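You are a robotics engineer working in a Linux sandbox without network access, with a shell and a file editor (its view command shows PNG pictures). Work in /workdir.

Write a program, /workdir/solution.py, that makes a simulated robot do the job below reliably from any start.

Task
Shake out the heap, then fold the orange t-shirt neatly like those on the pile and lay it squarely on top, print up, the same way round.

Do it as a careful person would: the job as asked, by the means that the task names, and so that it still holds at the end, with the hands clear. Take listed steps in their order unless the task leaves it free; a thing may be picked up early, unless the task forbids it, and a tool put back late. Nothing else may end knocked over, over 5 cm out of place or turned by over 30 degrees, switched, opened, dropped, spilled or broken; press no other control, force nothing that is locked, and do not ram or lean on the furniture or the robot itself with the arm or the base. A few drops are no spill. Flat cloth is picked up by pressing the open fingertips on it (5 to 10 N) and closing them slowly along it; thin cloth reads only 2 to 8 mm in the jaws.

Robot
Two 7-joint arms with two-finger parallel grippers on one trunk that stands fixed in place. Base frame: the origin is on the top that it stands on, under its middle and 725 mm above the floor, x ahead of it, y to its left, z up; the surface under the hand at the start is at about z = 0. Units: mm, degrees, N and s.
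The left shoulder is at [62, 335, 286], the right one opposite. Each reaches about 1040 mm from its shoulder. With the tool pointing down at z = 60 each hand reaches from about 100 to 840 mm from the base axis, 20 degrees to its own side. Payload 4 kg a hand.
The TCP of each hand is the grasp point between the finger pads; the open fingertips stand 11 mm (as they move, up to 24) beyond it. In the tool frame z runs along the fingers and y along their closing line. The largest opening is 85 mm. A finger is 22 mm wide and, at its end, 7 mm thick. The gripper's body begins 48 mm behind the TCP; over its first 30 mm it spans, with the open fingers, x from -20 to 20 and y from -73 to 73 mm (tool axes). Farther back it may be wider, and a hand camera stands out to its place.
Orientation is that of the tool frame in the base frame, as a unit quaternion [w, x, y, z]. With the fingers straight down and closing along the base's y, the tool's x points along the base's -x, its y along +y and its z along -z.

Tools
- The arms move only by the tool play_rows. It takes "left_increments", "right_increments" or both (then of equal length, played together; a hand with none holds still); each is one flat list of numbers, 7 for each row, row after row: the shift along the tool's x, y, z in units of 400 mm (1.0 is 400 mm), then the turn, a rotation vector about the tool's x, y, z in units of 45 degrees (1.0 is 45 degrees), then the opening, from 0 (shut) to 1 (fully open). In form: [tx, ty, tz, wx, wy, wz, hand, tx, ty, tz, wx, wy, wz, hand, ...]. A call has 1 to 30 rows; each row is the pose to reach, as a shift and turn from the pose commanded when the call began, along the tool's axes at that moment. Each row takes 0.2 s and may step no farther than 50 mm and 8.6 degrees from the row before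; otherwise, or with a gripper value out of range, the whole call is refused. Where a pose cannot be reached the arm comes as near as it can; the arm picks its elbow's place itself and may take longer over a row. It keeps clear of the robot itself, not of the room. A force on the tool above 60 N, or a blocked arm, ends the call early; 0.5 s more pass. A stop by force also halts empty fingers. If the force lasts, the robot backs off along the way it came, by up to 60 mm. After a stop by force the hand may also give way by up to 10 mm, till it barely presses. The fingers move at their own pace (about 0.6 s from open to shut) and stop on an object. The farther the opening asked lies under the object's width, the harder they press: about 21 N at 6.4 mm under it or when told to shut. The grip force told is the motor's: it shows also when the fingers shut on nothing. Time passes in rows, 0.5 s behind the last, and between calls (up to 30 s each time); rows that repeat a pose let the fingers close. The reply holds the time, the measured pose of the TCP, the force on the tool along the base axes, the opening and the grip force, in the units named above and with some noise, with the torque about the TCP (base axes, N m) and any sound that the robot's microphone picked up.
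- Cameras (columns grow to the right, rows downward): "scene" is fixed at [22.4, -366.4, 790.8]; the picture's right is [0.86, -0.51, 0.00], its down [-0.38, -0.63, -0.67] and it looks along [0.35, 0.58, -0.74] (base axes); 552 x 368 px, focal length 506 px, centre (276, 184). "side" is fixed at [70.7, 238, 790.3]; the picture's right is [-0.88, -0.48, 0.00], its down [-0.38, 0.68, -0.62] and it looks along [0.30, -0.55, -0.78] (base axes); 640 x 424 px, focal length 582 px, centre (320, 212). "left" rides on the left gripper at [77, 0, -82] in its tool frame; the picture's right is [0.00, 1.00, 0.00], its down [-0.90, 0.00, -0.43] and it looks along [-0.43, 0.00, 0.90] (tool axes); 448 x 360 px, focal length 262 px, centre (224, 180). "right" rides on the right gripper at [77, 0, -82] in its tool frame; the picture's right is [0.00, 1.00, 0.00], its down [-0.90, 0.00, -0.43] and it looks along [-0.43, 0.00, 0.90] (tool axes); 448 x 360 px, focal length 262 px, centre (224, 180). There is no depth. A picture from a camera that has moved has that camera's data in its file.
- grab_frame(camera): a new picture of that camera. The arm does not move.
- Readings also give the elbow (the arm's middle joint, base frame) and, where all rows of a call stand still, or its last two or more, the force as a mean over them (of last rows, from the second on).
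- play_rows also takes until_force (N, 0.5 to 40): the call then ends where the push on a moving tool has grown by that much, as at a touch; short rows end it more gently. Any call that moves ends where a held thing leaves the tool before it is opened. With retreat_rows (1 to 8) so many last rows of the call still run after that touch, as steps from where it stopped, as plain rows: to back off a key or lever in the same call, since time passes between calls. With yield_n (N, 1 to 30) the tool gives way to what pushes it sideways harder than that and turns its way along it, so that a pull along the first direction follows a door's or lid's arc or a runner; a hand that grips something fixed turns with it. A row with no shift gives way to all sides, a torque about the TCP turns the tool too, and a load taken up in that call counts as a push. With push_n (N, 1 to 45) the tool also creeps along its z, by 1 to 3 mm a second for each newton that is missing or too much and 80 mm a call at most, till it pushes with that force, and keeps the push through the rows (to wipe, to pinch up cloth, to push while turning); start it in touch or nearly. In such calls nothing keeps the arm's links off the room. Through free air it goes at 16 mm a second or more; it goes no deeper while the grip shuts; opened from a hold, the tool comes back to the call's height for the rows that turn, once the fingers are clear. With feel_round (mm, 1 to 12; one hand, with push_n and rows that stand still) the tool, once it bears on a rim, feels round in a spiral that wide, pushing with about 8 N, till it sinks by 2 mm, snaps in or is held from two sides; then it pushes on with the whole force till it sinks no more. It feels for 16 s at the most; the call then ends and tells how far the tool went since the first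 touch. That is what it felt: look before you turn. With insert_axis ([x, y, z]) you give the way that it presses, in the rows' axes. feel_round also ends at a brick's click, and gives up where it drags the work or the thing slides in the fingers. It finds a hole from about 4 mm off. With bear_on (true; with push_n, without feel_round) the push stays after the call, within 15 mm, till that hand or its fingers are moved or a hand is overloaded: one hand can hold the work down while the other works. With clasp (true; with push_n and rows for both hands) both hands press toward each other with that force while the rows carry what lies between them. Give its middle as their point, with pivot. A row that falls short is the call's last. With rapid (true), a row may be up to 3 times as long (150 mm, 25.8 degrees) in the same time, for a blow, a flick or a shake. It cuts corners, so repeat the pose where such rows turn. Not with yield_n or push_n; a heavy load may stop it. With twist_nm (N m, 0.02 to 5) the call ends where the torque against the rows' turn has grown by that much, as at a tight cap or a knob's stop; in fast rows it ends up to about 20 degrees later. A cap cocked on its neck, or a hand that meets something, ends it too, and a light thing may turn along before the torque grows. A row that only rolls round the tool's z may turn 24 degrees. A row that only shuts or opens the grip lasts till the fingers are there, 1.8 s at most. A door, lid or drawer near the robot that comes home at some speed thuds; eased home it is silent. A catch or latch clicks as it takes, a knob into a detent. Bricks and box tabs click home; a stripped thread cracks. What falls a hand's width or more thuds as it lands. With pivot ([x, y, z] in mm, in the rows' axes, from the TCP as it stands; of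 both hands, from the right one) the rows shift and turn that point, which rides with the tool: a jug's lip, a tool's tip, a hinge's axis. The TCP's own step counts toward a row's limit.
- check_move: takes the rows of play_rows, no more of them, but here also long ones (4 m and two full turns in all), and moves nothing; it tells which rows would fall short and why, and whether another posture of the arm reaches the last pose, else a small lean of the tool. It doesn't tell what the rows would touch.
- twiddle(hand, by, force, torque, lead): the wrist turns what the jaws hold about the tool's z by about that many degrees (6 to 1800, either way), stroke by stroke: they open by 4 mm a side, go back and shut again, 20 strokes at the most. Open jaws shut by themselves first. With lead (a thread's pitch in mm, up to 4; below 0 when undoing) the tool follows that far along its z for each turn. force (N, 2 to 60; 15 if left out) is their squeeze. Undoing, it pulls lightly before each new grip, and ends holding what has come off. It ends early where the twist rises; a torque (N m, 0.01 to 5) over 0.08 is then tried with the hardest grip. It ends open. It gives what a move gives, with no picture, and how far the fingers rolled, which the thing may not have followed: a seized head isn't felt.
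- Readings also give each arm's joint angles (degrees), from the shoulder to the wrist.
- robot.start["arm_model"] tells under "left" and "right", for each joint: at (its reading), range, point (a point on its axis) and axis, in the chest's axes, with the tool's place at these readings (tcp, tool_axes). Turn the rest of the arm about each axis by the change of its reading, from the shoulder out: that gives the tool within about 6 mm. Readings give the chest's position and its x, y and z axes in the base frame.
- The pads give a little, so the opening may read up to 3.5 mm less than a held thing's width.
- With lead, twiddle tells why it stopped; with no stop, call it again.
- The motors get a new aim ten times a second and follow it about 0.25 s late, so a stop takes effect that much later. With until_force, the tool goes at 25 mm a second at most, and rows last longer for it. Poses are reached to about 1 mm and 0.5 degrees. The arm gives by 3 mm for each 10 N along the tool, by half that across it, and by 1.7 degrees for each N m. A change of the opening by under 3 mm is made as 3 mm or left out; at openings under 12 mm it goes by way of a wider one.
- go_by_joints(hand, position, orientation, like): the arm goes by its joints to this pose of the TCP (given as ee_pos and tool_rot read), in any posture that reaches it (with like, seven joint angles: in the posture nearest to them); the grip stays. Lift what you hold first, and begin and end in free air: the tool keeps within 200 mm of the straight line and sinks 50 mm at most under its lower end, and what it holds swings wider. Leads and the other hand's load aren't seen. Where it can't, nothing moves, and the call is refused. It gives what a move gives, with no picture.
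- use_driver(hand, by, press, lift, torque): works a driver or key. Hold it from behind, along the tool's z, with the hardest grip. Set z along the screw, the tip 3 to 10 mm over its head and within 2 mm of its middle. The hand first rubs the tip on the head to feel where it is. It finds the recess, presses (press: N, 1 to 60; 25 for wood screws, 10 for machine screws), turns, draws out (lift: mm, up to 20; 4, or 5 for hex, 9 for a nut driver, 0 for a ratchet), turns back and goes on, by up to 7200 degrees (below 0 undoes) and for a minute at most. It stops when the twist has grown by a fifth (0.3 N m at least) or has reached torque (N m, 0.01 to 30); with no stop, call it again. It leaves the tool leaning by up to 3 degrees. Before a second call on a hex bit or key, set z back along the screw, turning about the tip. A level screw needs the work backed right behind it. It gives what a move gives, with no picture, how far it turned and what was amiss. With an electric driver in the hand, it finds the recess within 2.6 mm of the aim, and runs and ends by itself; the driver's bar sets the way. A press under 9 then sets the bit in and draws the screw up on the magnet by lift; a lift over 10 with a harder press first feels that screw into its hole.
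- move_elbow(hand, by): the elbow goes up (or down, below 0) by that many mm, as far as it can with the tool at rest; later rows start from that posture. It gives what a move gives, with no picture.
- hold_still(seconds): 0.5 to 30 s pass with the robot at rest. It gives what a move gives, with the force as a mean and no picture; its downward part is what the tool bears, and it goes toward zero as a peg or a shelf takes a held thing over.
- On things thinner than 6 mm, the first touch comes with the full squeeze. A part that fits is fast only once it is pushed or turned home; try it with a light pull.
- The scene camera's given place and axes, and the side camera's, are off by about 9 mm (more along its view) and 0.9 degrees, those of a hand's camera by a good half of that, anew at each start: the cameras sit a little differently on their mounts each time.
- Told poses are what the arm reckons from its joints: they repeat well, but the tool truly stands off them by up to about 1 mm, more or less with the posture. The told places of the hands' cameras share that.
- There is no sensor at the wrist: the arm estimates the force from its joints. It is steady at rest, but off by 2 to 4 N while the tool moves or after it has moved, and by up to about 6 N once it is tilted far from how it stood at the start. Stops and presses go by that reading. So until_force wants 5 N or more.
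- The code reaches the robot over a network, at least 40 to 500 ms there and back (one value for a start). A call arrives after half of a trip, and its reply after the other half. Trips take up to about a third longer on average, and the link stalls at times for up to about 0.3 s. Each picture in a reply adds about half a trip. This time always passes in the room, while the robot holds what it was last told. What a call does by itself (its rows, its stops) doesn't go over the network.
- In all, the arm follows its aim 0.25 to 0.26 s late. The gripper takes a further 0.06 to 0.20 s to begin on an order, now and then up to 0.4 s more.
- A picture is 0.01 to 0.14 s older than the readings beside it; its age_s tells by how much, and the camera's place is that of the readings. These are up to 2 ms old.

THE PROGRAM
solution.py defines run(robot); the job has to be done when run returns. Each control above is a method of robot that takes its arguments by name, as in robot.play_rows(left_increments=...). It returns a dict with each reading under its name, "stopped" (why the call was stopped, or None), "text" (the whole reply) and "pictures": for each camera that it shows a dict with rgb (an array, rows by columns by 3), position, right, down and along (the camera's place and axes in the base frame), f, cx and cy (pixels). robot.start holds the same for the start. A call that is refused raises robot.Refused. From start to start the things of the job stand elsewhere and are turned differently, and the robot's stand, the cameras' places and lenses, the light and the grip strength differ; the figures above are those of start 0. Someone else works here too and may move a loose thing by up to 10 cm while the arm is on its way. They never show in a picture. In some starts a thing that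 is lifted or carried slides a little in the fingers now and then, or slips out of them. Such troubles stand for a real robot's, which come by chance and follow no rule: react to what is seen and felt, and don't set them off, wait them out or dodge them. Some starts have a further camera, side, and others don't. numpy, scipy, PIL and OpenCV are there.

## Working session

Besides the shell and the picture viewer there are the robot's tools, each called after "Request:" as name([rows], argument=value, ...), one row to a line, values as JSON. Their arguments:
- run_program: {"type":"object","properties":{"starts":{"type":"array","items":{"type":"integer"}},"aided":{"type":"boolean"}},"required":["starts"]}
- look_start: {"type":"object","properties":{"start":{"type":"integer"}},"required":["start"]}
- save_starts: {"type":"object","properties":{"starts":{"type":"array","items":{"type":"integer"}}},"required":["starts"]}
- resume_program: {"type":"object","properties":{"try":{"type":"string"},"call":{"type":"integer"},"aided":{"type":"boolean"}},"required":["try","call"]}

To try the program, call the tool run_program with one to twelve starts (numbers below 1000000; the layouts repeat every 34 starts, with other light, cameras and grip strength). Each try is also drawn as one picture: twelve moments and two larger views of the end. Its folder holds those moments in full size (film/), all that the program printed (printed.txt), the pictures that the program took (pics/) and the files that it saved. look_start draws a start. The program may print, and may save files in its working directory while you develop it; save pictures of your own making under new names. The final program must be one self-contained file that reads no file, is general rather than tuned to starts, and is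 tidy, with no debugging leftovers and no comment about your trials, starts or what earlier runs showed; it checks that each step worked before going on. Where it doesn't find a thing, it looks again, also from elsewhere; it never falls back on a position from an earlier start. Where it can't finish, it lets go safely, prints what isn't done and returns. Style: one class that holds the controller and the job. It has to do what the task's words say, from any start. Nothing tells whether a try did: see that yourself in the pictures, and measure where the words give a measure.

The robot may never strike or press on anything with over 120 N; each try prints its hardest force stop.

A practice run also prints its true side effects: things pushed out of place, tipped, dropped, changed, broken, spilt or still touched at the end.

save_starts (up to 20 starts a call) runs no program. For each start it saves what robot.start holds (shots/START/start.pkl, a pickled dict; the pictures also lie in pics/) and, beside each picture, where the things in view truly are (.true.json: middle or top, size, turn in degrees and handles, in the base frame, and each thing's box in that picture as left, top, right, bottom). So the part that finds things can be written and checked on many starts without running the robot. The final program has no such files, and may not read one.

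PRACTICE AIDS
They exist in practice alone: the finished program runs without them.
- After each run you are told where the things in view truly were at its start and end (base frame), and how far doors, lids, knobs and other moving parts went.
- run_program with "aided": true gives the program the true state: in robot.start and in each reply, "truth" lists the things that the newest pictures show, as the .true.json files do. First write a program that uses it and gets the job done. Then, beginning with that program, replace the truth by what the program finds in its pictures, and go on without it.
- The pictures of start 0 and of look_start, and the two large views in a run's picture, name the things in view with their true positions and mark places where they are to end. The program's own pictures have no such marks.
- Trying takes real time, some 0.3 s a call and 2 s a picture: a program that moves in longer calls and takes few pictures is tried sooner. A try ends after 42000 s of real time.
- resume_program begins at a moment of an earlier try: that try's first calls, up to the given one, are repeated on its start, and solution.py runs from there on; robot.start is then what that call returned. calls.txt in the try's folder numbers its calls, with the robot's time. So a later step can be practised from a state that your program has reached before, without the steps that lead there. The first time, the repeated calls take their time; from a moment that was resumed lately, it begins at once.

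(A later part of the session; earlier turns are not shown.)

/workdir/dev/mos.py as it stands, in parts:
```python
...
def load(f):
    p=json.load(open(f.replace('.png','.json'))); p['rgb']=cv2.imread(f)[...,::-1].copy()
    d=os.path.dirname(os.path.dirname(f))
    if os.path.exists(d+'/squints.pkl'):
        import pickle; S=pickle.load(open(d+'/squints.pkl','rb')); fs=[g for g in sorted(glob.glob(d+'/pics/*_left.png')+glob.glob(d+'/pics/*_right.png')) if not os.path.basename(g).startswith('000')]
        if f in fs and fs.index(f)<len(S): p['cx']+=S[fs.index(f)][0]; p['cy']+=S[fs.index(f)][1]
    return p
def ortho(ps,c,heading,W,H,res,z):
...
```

Request:
run_program(starts=[284,288,290,300,285,303,292,296,302,273,305,298])

```text
start 284: the program ran to its end; ended at 384 s after 149 calls; force stops 0; side effects: none; picture: runs/022_start284/film.png
truly, at the start (base frame, mm): orange t-shirt middle [460.0, -55.0, 32.0], its own corners (two of the hem, then the upper outer ends) [[390.0, -94.0, 1.0], [452.0, -55.0, 1.0], [547.0, -123.0, 1.0], [377.0, -10.0, 1.0]], the middle of its top edge [545.0, -40.0, 5.0], 21% lying open; checked duster middle [631.0, -256.0, 21.0], its own corners [[626.0, -284.0, 1.0], [588.0, -175.0, 1.0], [620.0, -208.0, 44.0], [648.0, -394.0, 1.0]], 21% lying open; folded orange t-shirt middle [453.0, -484.0, 37.0], turned -32.0 degrees; folded orange t-shirt middle [450.0, -476.0, 16.0], turned -35.0 degrees; shirt board middle [451.0, -477.0, 3.0], turned -34.0 degrees
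truly, at the end (base frame, mm): orange t-shirt middle [441.0, -490.0, 61.0], its own corners (two of the hem, then the upper outer ends) [[442.0, -400.0, 52.0], [518.0, -444.0, 54.0], [438.0, -413.0, 69.0], [477.0, -468.0, 61.0]], the middle of its top edge [502.0, -388.0, 49.0], 28% lying open; folded orange t-shirt middle [452.0, -484.0, 37.0], turned -32.0 degrees; shirt board middle [451.0, -477.0, 3.0], turned -34.0 degrees

start 288: the program ran to its end; ended at 337 s after 145 calls; force stops 0; side effects: none; picture: runs/022_start288/film.png
truly, at the start (base frame, mm): orange t-shirt middle [395.0, 53.0, 32.0], its own corners (two of the hem, then the upper outer ends) [[338.0, -3.0, 1.0], [387.0, 51.0, 1.0], [497.0, 11.0, 1.0], [303.0, 75.0, 1.0]], the middle of its top edge [473.0, 91.0, 5.0], 21% lying open; checked duster middle [560.0, -186.0, 21.0], its own corners [[555.0, -213.0, 1.0], [518.0, -105.0, 1.0], [550.0, -138.0, 44.0], [577.0, -323.0, 1.0]], 21% lying open; folded orange t-shirt middle [382.0, -428.0, 37.0], turned -39.0 degrees; folded orange t-shirt middle [381.0, -420.0, 16.0], turned -42.0 degrees; shirt board middle [382.0, -421.0, 3.0], turned -40.0 degrees
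truly, at the end (base frame, mm): orange t-shirt middle [373.0, -438.0, 61.0], its own corners (two of the hem, then the upper outer ends) [[371.0, -318.0, 51.0], [462.0, -392.0, 53.0], [376.0, -411.0, 61.0], [447.0, -444.0, 57.0]], the middle of its top edge [445.0, -347.0, 49.0], 27% lying open; folded orange t-shirt middle [382.0, -428.0, 37.0], turned -39.0 degrees; folded orange t-shirt middle [381.0, -420.0, 16.0], turned -42.0 degrees; shirt board middle [382.0, -421.0, 3.0], turned -40.0 degrees

start 290: the program ran to its end; ended at 391 s after 138 calls; force stops 0; side effects: none; picture: runs/022_start290/film.png
truly, at the start (base frame, mm): orange t-shirt middle [404.0, -52.0, 32.0], its own corners (two of the hem, then the upper outer ends) [[354.0, -114.0, 1.0], [397.0, -55.0, 1.0], [510.0, -82.0, 1.0], [310.0, -41.0, 1.0]], the middle of its top edge [477.0, -6.0, 5.0], 21% lying open; checked duster middle [631.0, -256.0, 21.0], its own corners [[626.0, -284.0, 1.0], [588.0, -175.0, 1.0], [620.0, -208.0, 44.0], [648.0, -394.0, 1.0]], 21% lying open; folded orange t-shirt middle [372.0, -420.0, 37.0], turned -54.0 degrees; folded orange t-shirt middle [373.0, -412.0, 16.0], turned -57.0 degrees; shirt board middle [373.0, -413.0, 3.0], turned -55.0 degrees
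truly, at the end (base frame, mm): orange t-shirt middle [365.0, -431.0, 60.0], its own corners (two of the hem, then the upper outer ends) [[372.0, -298.0, 50.0], [490.0, -424.0, 52.0], [371.0, -373.0, 56.0], [413.0, -477.0, 60.0]], the middle of its top edge [462.0, -367.0, 49.0], 29% lying open; folded orange t-shirt middle [371.0, -420.0, 37.0], turned -54.0 degrees; folded orange t-shirt middle [372.0, -412.0, 16.0], turned -57.0 degrees; shirt board middle [373.0, -413.0, 3.0], turned -55.0 degrees

start 300: the program ran to its end; ended at 347 s after 129 calls; force stops 0; side effects: none; picture: runs/022_start300/film.png
truly, at the start (base frame, mm): orange t-shirt middle [425.0, 36.0, 32.0], its own corners (two of the hem, then the upper outer ends) [[400.0, -39.0, 1.0], [419.0, 31.0, 1.0], [535.0, 46.0, 1.0], [333.0, 13.0, 1.0]], the middle of its top edge [477.0, 106.0, 5.0], 20% lying open; checked duster middle [595.0, -221.0, 21.0], its own corners [[590.0, -249.0, 1.0], [553.0, -140.0, 1.0], [585.0, -173.0, 44.0], [612.0, -359.0, 1.0]], 21% lying open; folded orange t-shirt middle [342.0, -410.0, 37.0], turned -35.0 degrees; folded orange t-shirt middle [340.0, -402.0, 16.0], turned -37.0 degrees; shirt board middle [341.0, -403.0, 3.0], turned -36.0 degrees
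truly, at the end (base frame, mm): orange t-shirt middle [332.0, -420.0, 60.0], its own corners (two of the hem, then the upper outer ends) [[330.0, -314.0, 52.0], [408.0, -378.0, 58.0], [372.0, -411.0, 67.0], [388.0, -428.0, 65.0]], the middle of its top edge [392.0, -314.0, 49.0], 29% lying open; folded orange t-shirt middle [340.0, -402.0, 16.0], turned -37.0 degrees; shirt board middle [341.0, -403.0, 3.0], turned -36.0 degrees

start 285: the program ran to its end; ended at 348 s after 141 calls; force stops 0; side effects: none; picture: runs/022_start285/film.png
truly, at the start (base frame, mm): orange t-shirt middle [502.0, -340.0, 32.0], its own corners (two of the hem, then the upper outer ends) [[425.0, -359.0, 1.0], [495.0, -338.0, 1.0], [569.0, -428.0, 1.0], [434.0, -275.0, 1.0]], the middle of its top edge [589.0, -347.0, 5.0], 20% lying open; checked duster middle [465.0, -627.0, 21.0], its own corners [[442.0, -643.0, 1.0], [492.0, -540.0, 1.0], [492.0, -586.0, 44.0], [380.0, -737.0, 1.0]], 21% lying open; folded orange t-shirt middle [204.0, -618.0, 37.0], turned -91.0 degrees; folded orange t-shirt middle [210.0, -612.0, 16.0], turned -94.0 degrees; shirt board middle [209.0, -613.0, 3.0], turned -92.0 degrees
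truly, at the end (base frame, mm): orange t-shirt middle [196.0, -623.0, 61.0], its own corners (two of the hem, then the upper outer ends) [[297.0, -573.0, 55.0], [292.0, -678.0, 53.0], [240.0, -574.0, 64.0], [198.0, -648.0, 65.0]], the middle of its top edge [308.0, -642.0, 49.0], 26% lying open; folded orange t-shirt middle [204.0, -618.0, 37.0], turned -91.0 degrees; folded orange t-shirt middle [209.0, -612.0, 16.0], turned -94.0 degrees; shirt board middle [209.0, -613.0, 3.0], turned -92.0 degrees; checked duster middle [465.0, -627.0, 21.0], its own corners [[442.0, -643.0, 1.0], [492.0, -540.0, 1.0], [492.0, -586.0, 44.0], [380.0, -737.0, 1.0]], 21% lying open

start 303: the program ran to its end; ended at 325 s after 136 calls; force stops 0; side effects: none; picture: runs/022_start303/film.png
truly, at the start (base frame, mm): orange t-shirt middle [388.0, -47.0, 32.0], its own corners (two of the hem, then the upper outer ends) [[326.0, -96.0, 1.0], [380.0, -48.0, 1.0], [486.0, -98.0, 1.0], [299.0, -16.0, 1.0]], the middle of its top edge [469.0, -16.0, 5.0], 20% lying open; folded orange t-shirt middle [409.0, -448.0, 37.0], turned -73.0 degrees; folded orange t-shirt middle [412.0, -441.0, 16.0], turned -75.0 degrees; shirt board middle [412.0, -442.0, 3.0], turned -74.0 degrees; checked duster middle [631.0, -256.0, 21.0], its own corners [[626.0, -284.0, 1.0], [588.0, -175.0, 1.0], [620.0, -208.0, 44.0], [648.0, -394.0, 1.0]], 21% lying open
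truly, at the end (base frame, mm): orange t-shirt middle [400.0, -452.0, 61.0], its own corners (two of the hem, then the upper outer ends) [[481.0, -366.0, 53.0], [495.0, -462.0, 57.0], [438.0, -413.0, 70.0], [435.0, -500.0, 63.0]], the middle of its top edge [503.0, -401.0, 49.0], 27% lying open; folded orange t-shirt middle [408.0, -449.0, 37.0], turned -73.0 degrees; folded orange t-shirt middle [412.0, -441.0, 16.0], turned -75.0 degrees; shirt board middle [412.0, -442.0, 3.0], turned -74.0 degrees; checked duster middle [631.0, -256.0, 21.0], its own corners [[626.0, -284.0, 1.0], [588.0, -175.0, 1.0], [620.0, -208.0, 44.0], [648.0, -394.0, 1.0]], 21% lying open

start 292: the program ran to its end; ended at 324 s after 131 calls; force stops 0; side effects: none; picture: runs/022_start292/film.png
truly, at the start (base frame, mm): orange t-shirt middle [430.0, 25.0, 32.0], its own corners (two of the hem, then the upper outer ends) [[371.0, -27.0, 1.0], [422.0, 24.0, 1.0], [530.0, -21.0, 1.0], [339.0, 52.0, 1.0]], the middle of its top edge [510.0, 60.0, 5.0], 21% lying open; checked duster middle [595.0, -221.0, 21.0], its own corners [[590.0, -249.0, 1.0], [553.0, -140.0, 1.0], [585.0, -173.0, 44.0], [612.0, -359.0, 1.0]], 21% lying open; folded orange t-shirt middle [411.0, -425.0, 37.0], turned -24.0 degrees; folded orange t-shirt middle [408.0, -418.0, 16.0], turned -27.0 degrees; shirt board middle [409.0, -419.0, 3.0], turned -25.0 degrees
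truly, at the end (base frame, mm): orange t-shirt middle [405.0, -439.0, 62.0], its own corners (two of the hem, then the upper outer ends) [[391.0, -337.0, 52.0], [499.0, -374.0, 51.0], [397.0, -406.0, 80.0], [457.0, -434.0, 64.0]], the middle of its top edge [433.0, -331.0, 49.0], 28% lying open; folded orange t-shirt middle [411.0, -426.0, 37.0], turned -24.0 degrees; folded orange t-shirt middle [407.0, -418.0, 16.0], turned -27.0 degrees; shirt board middle [409.0, -419.0, 3.0], turned -25.0 degrees; checked duster middle [595.0, -221.0, 21.0], its own corners [[590.0, -249.0, 1.0], [553.0, -140.0, 1.0], [585.0, -173.0, 44.0], [612.0, -359.0, 1.0]], 21% lying open

start 296: the program ran to its end; ended at 350 s after 133 calls; force stops 0; side effects: none; picture: runs/022_start296/film.png
truly, at the start (base frame, mm): orange t-shirt middle [362.0, -20.0, 32.0], its own corners (two of the hem, then the upper outer ends) [[294.0, -60.0, 1.0], [354.0, -20.0, 1.0], [451.0, -85.0, 1.0], [278.0, 23.0, 1.0]], the middle of its top edge [447.0, -2.0, 5.0], 20% lying open; checked duster middle [560.0, -256.0, 21.0], its own corners [[555.0, -284.0, 1.0], [518.0, -175.0, 1.0], [550.0, -208.0, 44.0], [577.0, -394.0, 1.0]], 21% lying open; folded orange t-shirt middle [309.0, -433.0, 37.0], turned -42.0 degrees; folded orange t-shirt middle [309.0, -425.0, 16.0], turned -45.0 degrees; shirt board middle [310.0, -426.0, 3.0], turned -43.0 degrees
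truly, at the end (base frame, mm): orange t-shirt middle [299.0, -441.0, 59.0], its own corners (two of the hem, then the upper outer ends) [[315.0, -327.0, 51.0], [386.0, -381.0, 59.0], [286.0, -390.0, 67.0], [362.0, -468.0, 59.0]], the middle of its top edge [387.0, -363.0, 52.0], 28% lying open; folded orange t-shirt middle [309.0, -433.0, 37.0], turned -42.0 degrees; folded orange t-shirt middle [308.0, -425.0, 16.0], turned -45.0 degrees; shirt board middle [310.0, -426.0, 3.0], turned -43.0 degrees

start 302: the program ran to its end; ended at 376 s after 133 calls; force stops 0; side effects: none; picture: runs/022_start302/film.png
truly, at the start (base frame, mm): orange t-shirt middle [468.0, -51.0, 32.0], its own corners (two of the hem, then the upper outer ends) [[432.0, -122.0, 1.0], [461.0, -56.0, 1.0], [578.0, -58.0, 1.0], [374.0, -61.0, 1.0]], the middle of its top edge [529.0, 10.0, 5.0], 20% lying open; folded orange t-shirt middle [434.0, -431.0, 37.0], turned -26.0 degrees; folded orange t-shirt middle [431.0, -423.0, 16.0], turned -29.0 degrees; shirt board middle [432.0, -424.0, 3.0], turned -27.0 degrees; checked duster middle [631.0, -256.0, 21.0], its own corners [[626.0, -284.0, 1.0], [588.0, -175.0, 1.0], [620.0, -208.0, 44.0], [648.0, -394.0, 1.0]], 21% lying open
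truly, at the end (base frame, mm): orange t-shirt middle [428.0, -443.0, 59.0], its own corners (two of the hem, then the upper outer ends) [[421.0, -336.0, 54.0], [520.0, -383.0, 56.0], [468.0, -442.0, 69.0], [472.0, -440.0, 58.0]], the middle of its top edge [477.0, -340.0, 49.0], 29% lying open; shirt board middle [432.0, -424.0, 3.0], turned -27.0 degrees; checked duster middle [631.0, -257.0, 21.0], its own corners [[626.0, -284.0, 1.0], [588.0, -175.0, 1.0], [623.0, -215.0, 43.0], [648.0, -394.0, 1.0]], 21% lying open

start 273: the program ran to its end; ended at 331 s after 136 calls; force stops 0; side effects: none; picture: runs/022_start273/film.png
truly, at the start (base frame, mm): orange t-shirt middle [447.0, -297.0, 32.0], its own corners (two of the hem, then the upper outer ends) [[368.0, -305.0, 1.0], [440.0, -294.0, 1.0], [500.0, -394.0, 1.0], [389.0, -223.0, 1.0]], the middle of its top edge [531.0, -317.0, 5.0], 21% lying open; checked duster middle [415.0, -577.0, 21.0], its own corners [[392.0, -593.0, 1.0], [442.0, -490.0, 1.0], [441.0, -536.0, 44.0], [330.0, -687.0, 1.0]], 21% lying open; folded orange t-shirt middle [151.0, -534.0, 37.0], turned -94.0 degrees; folded orange t-shirt middle [157.0, -528.0, 16.0], turned -96.0 degrees; shirt board middle [157.0, -530.0, 3.0], turned -95.0 degrees
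truly, at the end (base frame, mm): orange t-shirt middle [128.0, -519.0, 59.0], its own corners (two of the hem, then the upper outer ends) [[219.0, -444.0, 51.0], [218.0, -569.0, 52.0], [168.0, -475.0, 67.0], [162.0, -577.0, 57.0]], the middle of its top edge [244.0, -502.0, 49.0], 28% lying open; folded orange t-shirt middle [151.0, -534.0, 37.0], turned -94.0 degrees; folded orange t-shirt middle [157.0, -528.0, 16.0], turned -96.0 degrees; shirt board middle [157.0, -530.0, 3.0], turned -95.0 degrees; checked duster middle [415.0, -577.0, 21.0], its own corners [[392.0, -593.0, 1.0], [442.0, -490.0, 1.0], [440.0, -538.0, 43.0], [330.0, -687.0, 1.0]], 21% lying open

start 305: the program ran to its end; ended at 321 s after 140 calls; force stops 0; side effects: none; picture: runs/022_start305/film.png
truly, at the start (base frame, mm): orange t-shirt middle [489.0, -24.0, 32.0], its own corners (two of the hem, then the upper outer ends) [[417.0, -58.0, 1.0], [481.0, -23.0, 1.0], [571.0, -97.0, 1.0], [409.0, 27.0, 1.0]], the middle of its top edge [575.0, -14.0, 5.0], 20% lying open; checked duster middle [631.0, -256.0, 21.0], its own corners [[626.0, -284.0, 1.0], [588.0, -175.0, 1.0], [620.0, -208.0, 44.0], [648.0, -394.0, 1.0]], 21% lying open; folded orange t-shirt middle [391.0, -408.0, 37.0], turned -59.0 degrees; folded orange t-shirt middle [392.0, -400.0, 16.0], turned -61.0 degrees; shirt board middle [393.0, -401.0, 3.0], turned -60.0 degrees
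truly, at the end (base frame, mm): orange t-shirt middle [377.0, -411.0, 61.0], its own corners (two of the hem, then the upper outer ends) [[425.0, -316.0, 53.0], [460.0, -400.0, 57.0], [420.0, -397.0, 76.0], [421.0, -439.0, 69.0]], the middle of its top edge [459.0, -329.0, 49.0], 27% lying open; folded orange t-shirt middle [391.0, -408.0, 37.0], turned -59.0 degrees; folded orange t-shirt middle [392.0, -400.0, 16.0], turned -61.0 degrees; shirt board middle [393.0, -401.0, 3.0], turned -60.0 degrees; checked duster middle [631.0, -256.0, 21.0], its own corners [[626.0, -284.0, 1.0], [588.0, -175.0, 1.0], [620.0, -208.0, 44.0], [648.0, -394.0, 1.0]], 21% lying open

start 298: the program ran to its end; ended at 341 s after 136 calls; force stops 0; side effects: none; picture: runs/022_start298/film.png
truly, at the start (base frame, mm): orange t-shirt middle [462.0, -28.0, 32.0], its own corners (two of the hem, then the upper outer ends) [[428.0, -99.0, 1.0], [456.0, -32.0, 1.0], [572.0, -32.0, 1.0], [368.0, -38.0, 1.0]], the middle of its top edge [523.0, 35.0, 5.0], 21% lying open; folded orange t-shirt middle [359.0, -436.0, 37.0], turned -32.0 degrees; folded orange t-shirt middle [357.0, -428.0, 16.0], turned -35.0 degrees; shirt board middle [358.0, -429.0, 3.0], turned -33.0 degrees; checked duster middle [631.0, -256.0, 21.0], its own corners [[626.0, -284.0, 1.0], [588.0, -175.0, 1.0], [620.0, -208.0, 44.0], [648.0, -394.0, 1.0]], 21% lying open
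truly, at the end (base frame, mm): orange t-shirt middle [346.0, -450.0, 61.0], its own corners (two of the hem, then the upper outer ends) [[350.0, -345.0, 56.0], [458.0, -401.0, 52.0], [338.0, -392.0, 67.0], [386.0, -442.0, 63.0]], the middle of its top edge [398.0, -351.0, 49.0], 28% lying open; folded orange t-shirt middle [359.0, -436.0, 37.0], turned -32.0 degrees; folded orange t-shirt middle [357.0, -428.0, 16.0], turned -35.0 degrees; shirt board middle [358.0, -429.0, 3.0], turned -33.0 degrees
```

```bash
cd /workdir; S="284 288 290 300 285 303 292 296 302 273 305 298"; NS=1 RES=1.8 python3 dev/ends3.py /tmp/a.jpg 022 $S; python3 - <<'E'
import sys,pickle,cv2,numpy as np
sys.path.insert(0,'dev')
from mos import ortho
ims=[]
for s in "284 288 290 300 285 303 292 296 302 273 305 298".split():
    p,pile,_=pickle.load(open(f'runs/022_start{s}/end0.pkl','rb')); im=ortho([p],pile[0],pile[1],300,320,1.0,64)
    cv2.rectangle(im,(150-95,160-115),(150+95,160+115),(255,255,0),1); cv2.putText(im,s,(3,14),0,.5,(0,255,255),1); ims.append(im)
cv2.imwrite('/tmp/b.jpg',np.vstack([np.hstack(ims[:6]),np.hstack(ims[6:])])[...,::-1])
E
for s in $S; do echo -n "== $s $(tail -1 runs/022_start$s/log.txt | cut -c1-6) "; awk '/align/{n=NR} {l[NR]=$0} END{for(i=n;i<=NR;i++) print l[i]}' runs/022_start$s/log.txt | grep "plan_carry\|pinch\|nip_d\|shot\|neatly\|study" | cut -c14-175 | sed -E "s/\(\[-?[0-9]+, -?[0-9]+\], ('l)/\1/g; s/'want', //; s/, /,/g; s/'//g" | tr '\n' ';'; echo; done
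```

```text
== 284 [9612  pinch (True,0,[(2.9,29),(2.9,27)],{r: l-6p16,7),l: l-5p1,31)},90);study_pile ([[451,-485],56],[182,222],48,T,False);plan_carry (0,180,(12,12),size,[188,225]);pinch (True,0,[(6.4,31),(6.4,29)],{r: l-8p11,20),l: l-8p5,32)},103);lies_neatly True;shot ([-87,-117],[84,110],[-12,-11]);
== 288 [8473  pinch (False,0,None,{r: l-4p7,31),l: l-6p4,23)},75);pinch (True,0,[(6.8,27),(6.8,28)],{r: l-4p7,33),l: l-6p4,23)},85);study_pile ([[381,-430],51],[183,223],49,T,False);plan_carry (0,180,(40,40),size,[178,217]);pinch (True,0,[(7.9,30),(6.5,33)],{r: l-8p21,19),l: l-6p5,23)},99);lies_neatly True;shot ([-104,-109],[88,104],[-1,-15]);
== 290 [10377 nip_deeper ([right],True,[5.5,6.3]);pinch (True,0,[(5.5,28),(6.3,28)],{r: l0p1,6),l: l-6p3,5)},82);study_pile ([[370,-421],36],[190,231],46,T,False);plan_carry (0,180,(40,40),size,[187,232]);pinch (True,0,[(7.0,33),(6.7,33)],{r: l-4p8,21),l: l-4p18,36)},96); lies_neatly True; shot ([-103,-116],[99,116],[9,-15]);
== 300 [9146  pinch (True,0,[(1.9,27),(2.2,26)],{r: l-6p5,16),l: l-6p1,2)},76);study_pile ([[342,-411],55],[191,230],49,T,False);plan_carry (0,180,(40,40),size,[187,229]);pinch (True,0,[(8.1,32),(8.1,32)],{r: l-8p10,20),l: l-8p15,43)},88);lies_neatly True;shot ([-104,-114],[89,118],[-10,-7]);
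== 285 [8167  pinch (True,5,[(6.4,28),(6.1,28)],{l: l-6p1,8),r: l-6p12,4)},84);study_pile ([[205,-618],360],[185,228],49,T,False);plan_carry (2,180,(40,40),size,[181,218]);pinch (True,2,[(8.0,33),(7.7,32)],{r: l-8p30,20),l: l-6p13,41)},98);lies_neatly True;shot ([-85,-110],[107,115],[12,-15]);
== 303 [8285  pinch (True,0,[(2.9,28),(3.6,28)],{r: l-6p0,8),l: l-6p7,7)},80);study_pile ([[410,-450],17],[188,229],45,T,False);plan_carry (0,180,(48,48),size,[182,227]);pinch (True,0,[(6.5,32),(6.5,32)],{r: l-8p10,19),l: l-8p24,31)},94);lies_neatly True;shot ([-98,-110],[92,115],[-11,-11]);
== 292 [8272  pinch (True,0,[(3.9,26),(2.8,27)],{r: l-6p1,7),l: l-6p4,19)},78);study_pile ([[411,-427],67],[191,233],46,T,False);plan_carry (2,180,(26,26),size,[190,223]);pinch (True,2,[(7.6,32),(7.6,32)],{r: l-8p12,20),l: l-8p16,25)},90);lies_neatly True;shot ([-94,-119],[97,113],[-12,-18]);
== 296 [8851  pinch (True,0,[(5.6,26),(4.0,27)],{r: l-6p6,34),l: l-6p31,16)},77);study_pile ([[307,-433],47],[190,230],48,T,False);plan_carry (3,180,(26,26),size,[186,227]);pinch (True,3,[(7.6,32),(6.8,31)],{r: l-4p23,20),l: l-4p1,20)},89);lies_neatly True;shot ([-105,-116],[95,115],[12,-20]);
== 302 [9079  pinch (True,0,[(3.2,28),(6.5,27)],{r: l-6p1,5),l: l-6p5,5)},77);study_pile ([[433,-433],63],[192,235],44,T,False);plan_carry (2,180,(26,26),size,[195,226]);pinch (True,2,[(8.0,32),(7.6,32)],{r: l-8p8,20),l: l-8p20,26)},92);lies_neatly True;shot ([-99,-120],[98,115],[-5,-20]);
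== 273 [8430  pinch (True,0,[(2.3,29),(3.6,27)],{r: l-6p2,30),l: l-5p1,23)},79);study_pile ([[150,-534],357],[190,230],48,T,False);plan_carry (2,180,(26,26),size,[189,228]);pinch (True,2,[(7.3,31),(7.5,31)],{r: l-8p16,20),l: l-8p1,52)},93);lies_neatly True;shot ([-110,-126],[86,114],[-22,-26]);
== 305 [9334  pinch (True,0,[(2.8,27),(2.4,27)],{r: l-6p2,8),l: l-6p3,16)},83);study_pile ([[390,-408],34],[189,230],49,T,False);plan_carry (0,180,(12,12),size,[187,225]);pinch (True,0,[(7.2,30),(5.2,31)],{r: l-8p12,19),l: l-8p3,14)},98);lies_neatly True;shot ([-108,-116],[86,113],[-17,-17]);
== 298 [9185  pinch (True,0,[(5.5,26),(3.1,27)],{r: l-6p2,10),l: l-6p3,6)},76);study_pile ([[358,-438],58],[194,235],49,T,False);plan_carry (0,180,(12,12),size,[190,223]);pinch (True,0,[(7.9,30),(7.7,30)],{r: l-4p9,20),l: l-4p5,22)},90);lies_neatly True;shot ([-104,-125],[100,112],[-7,-24]);
```

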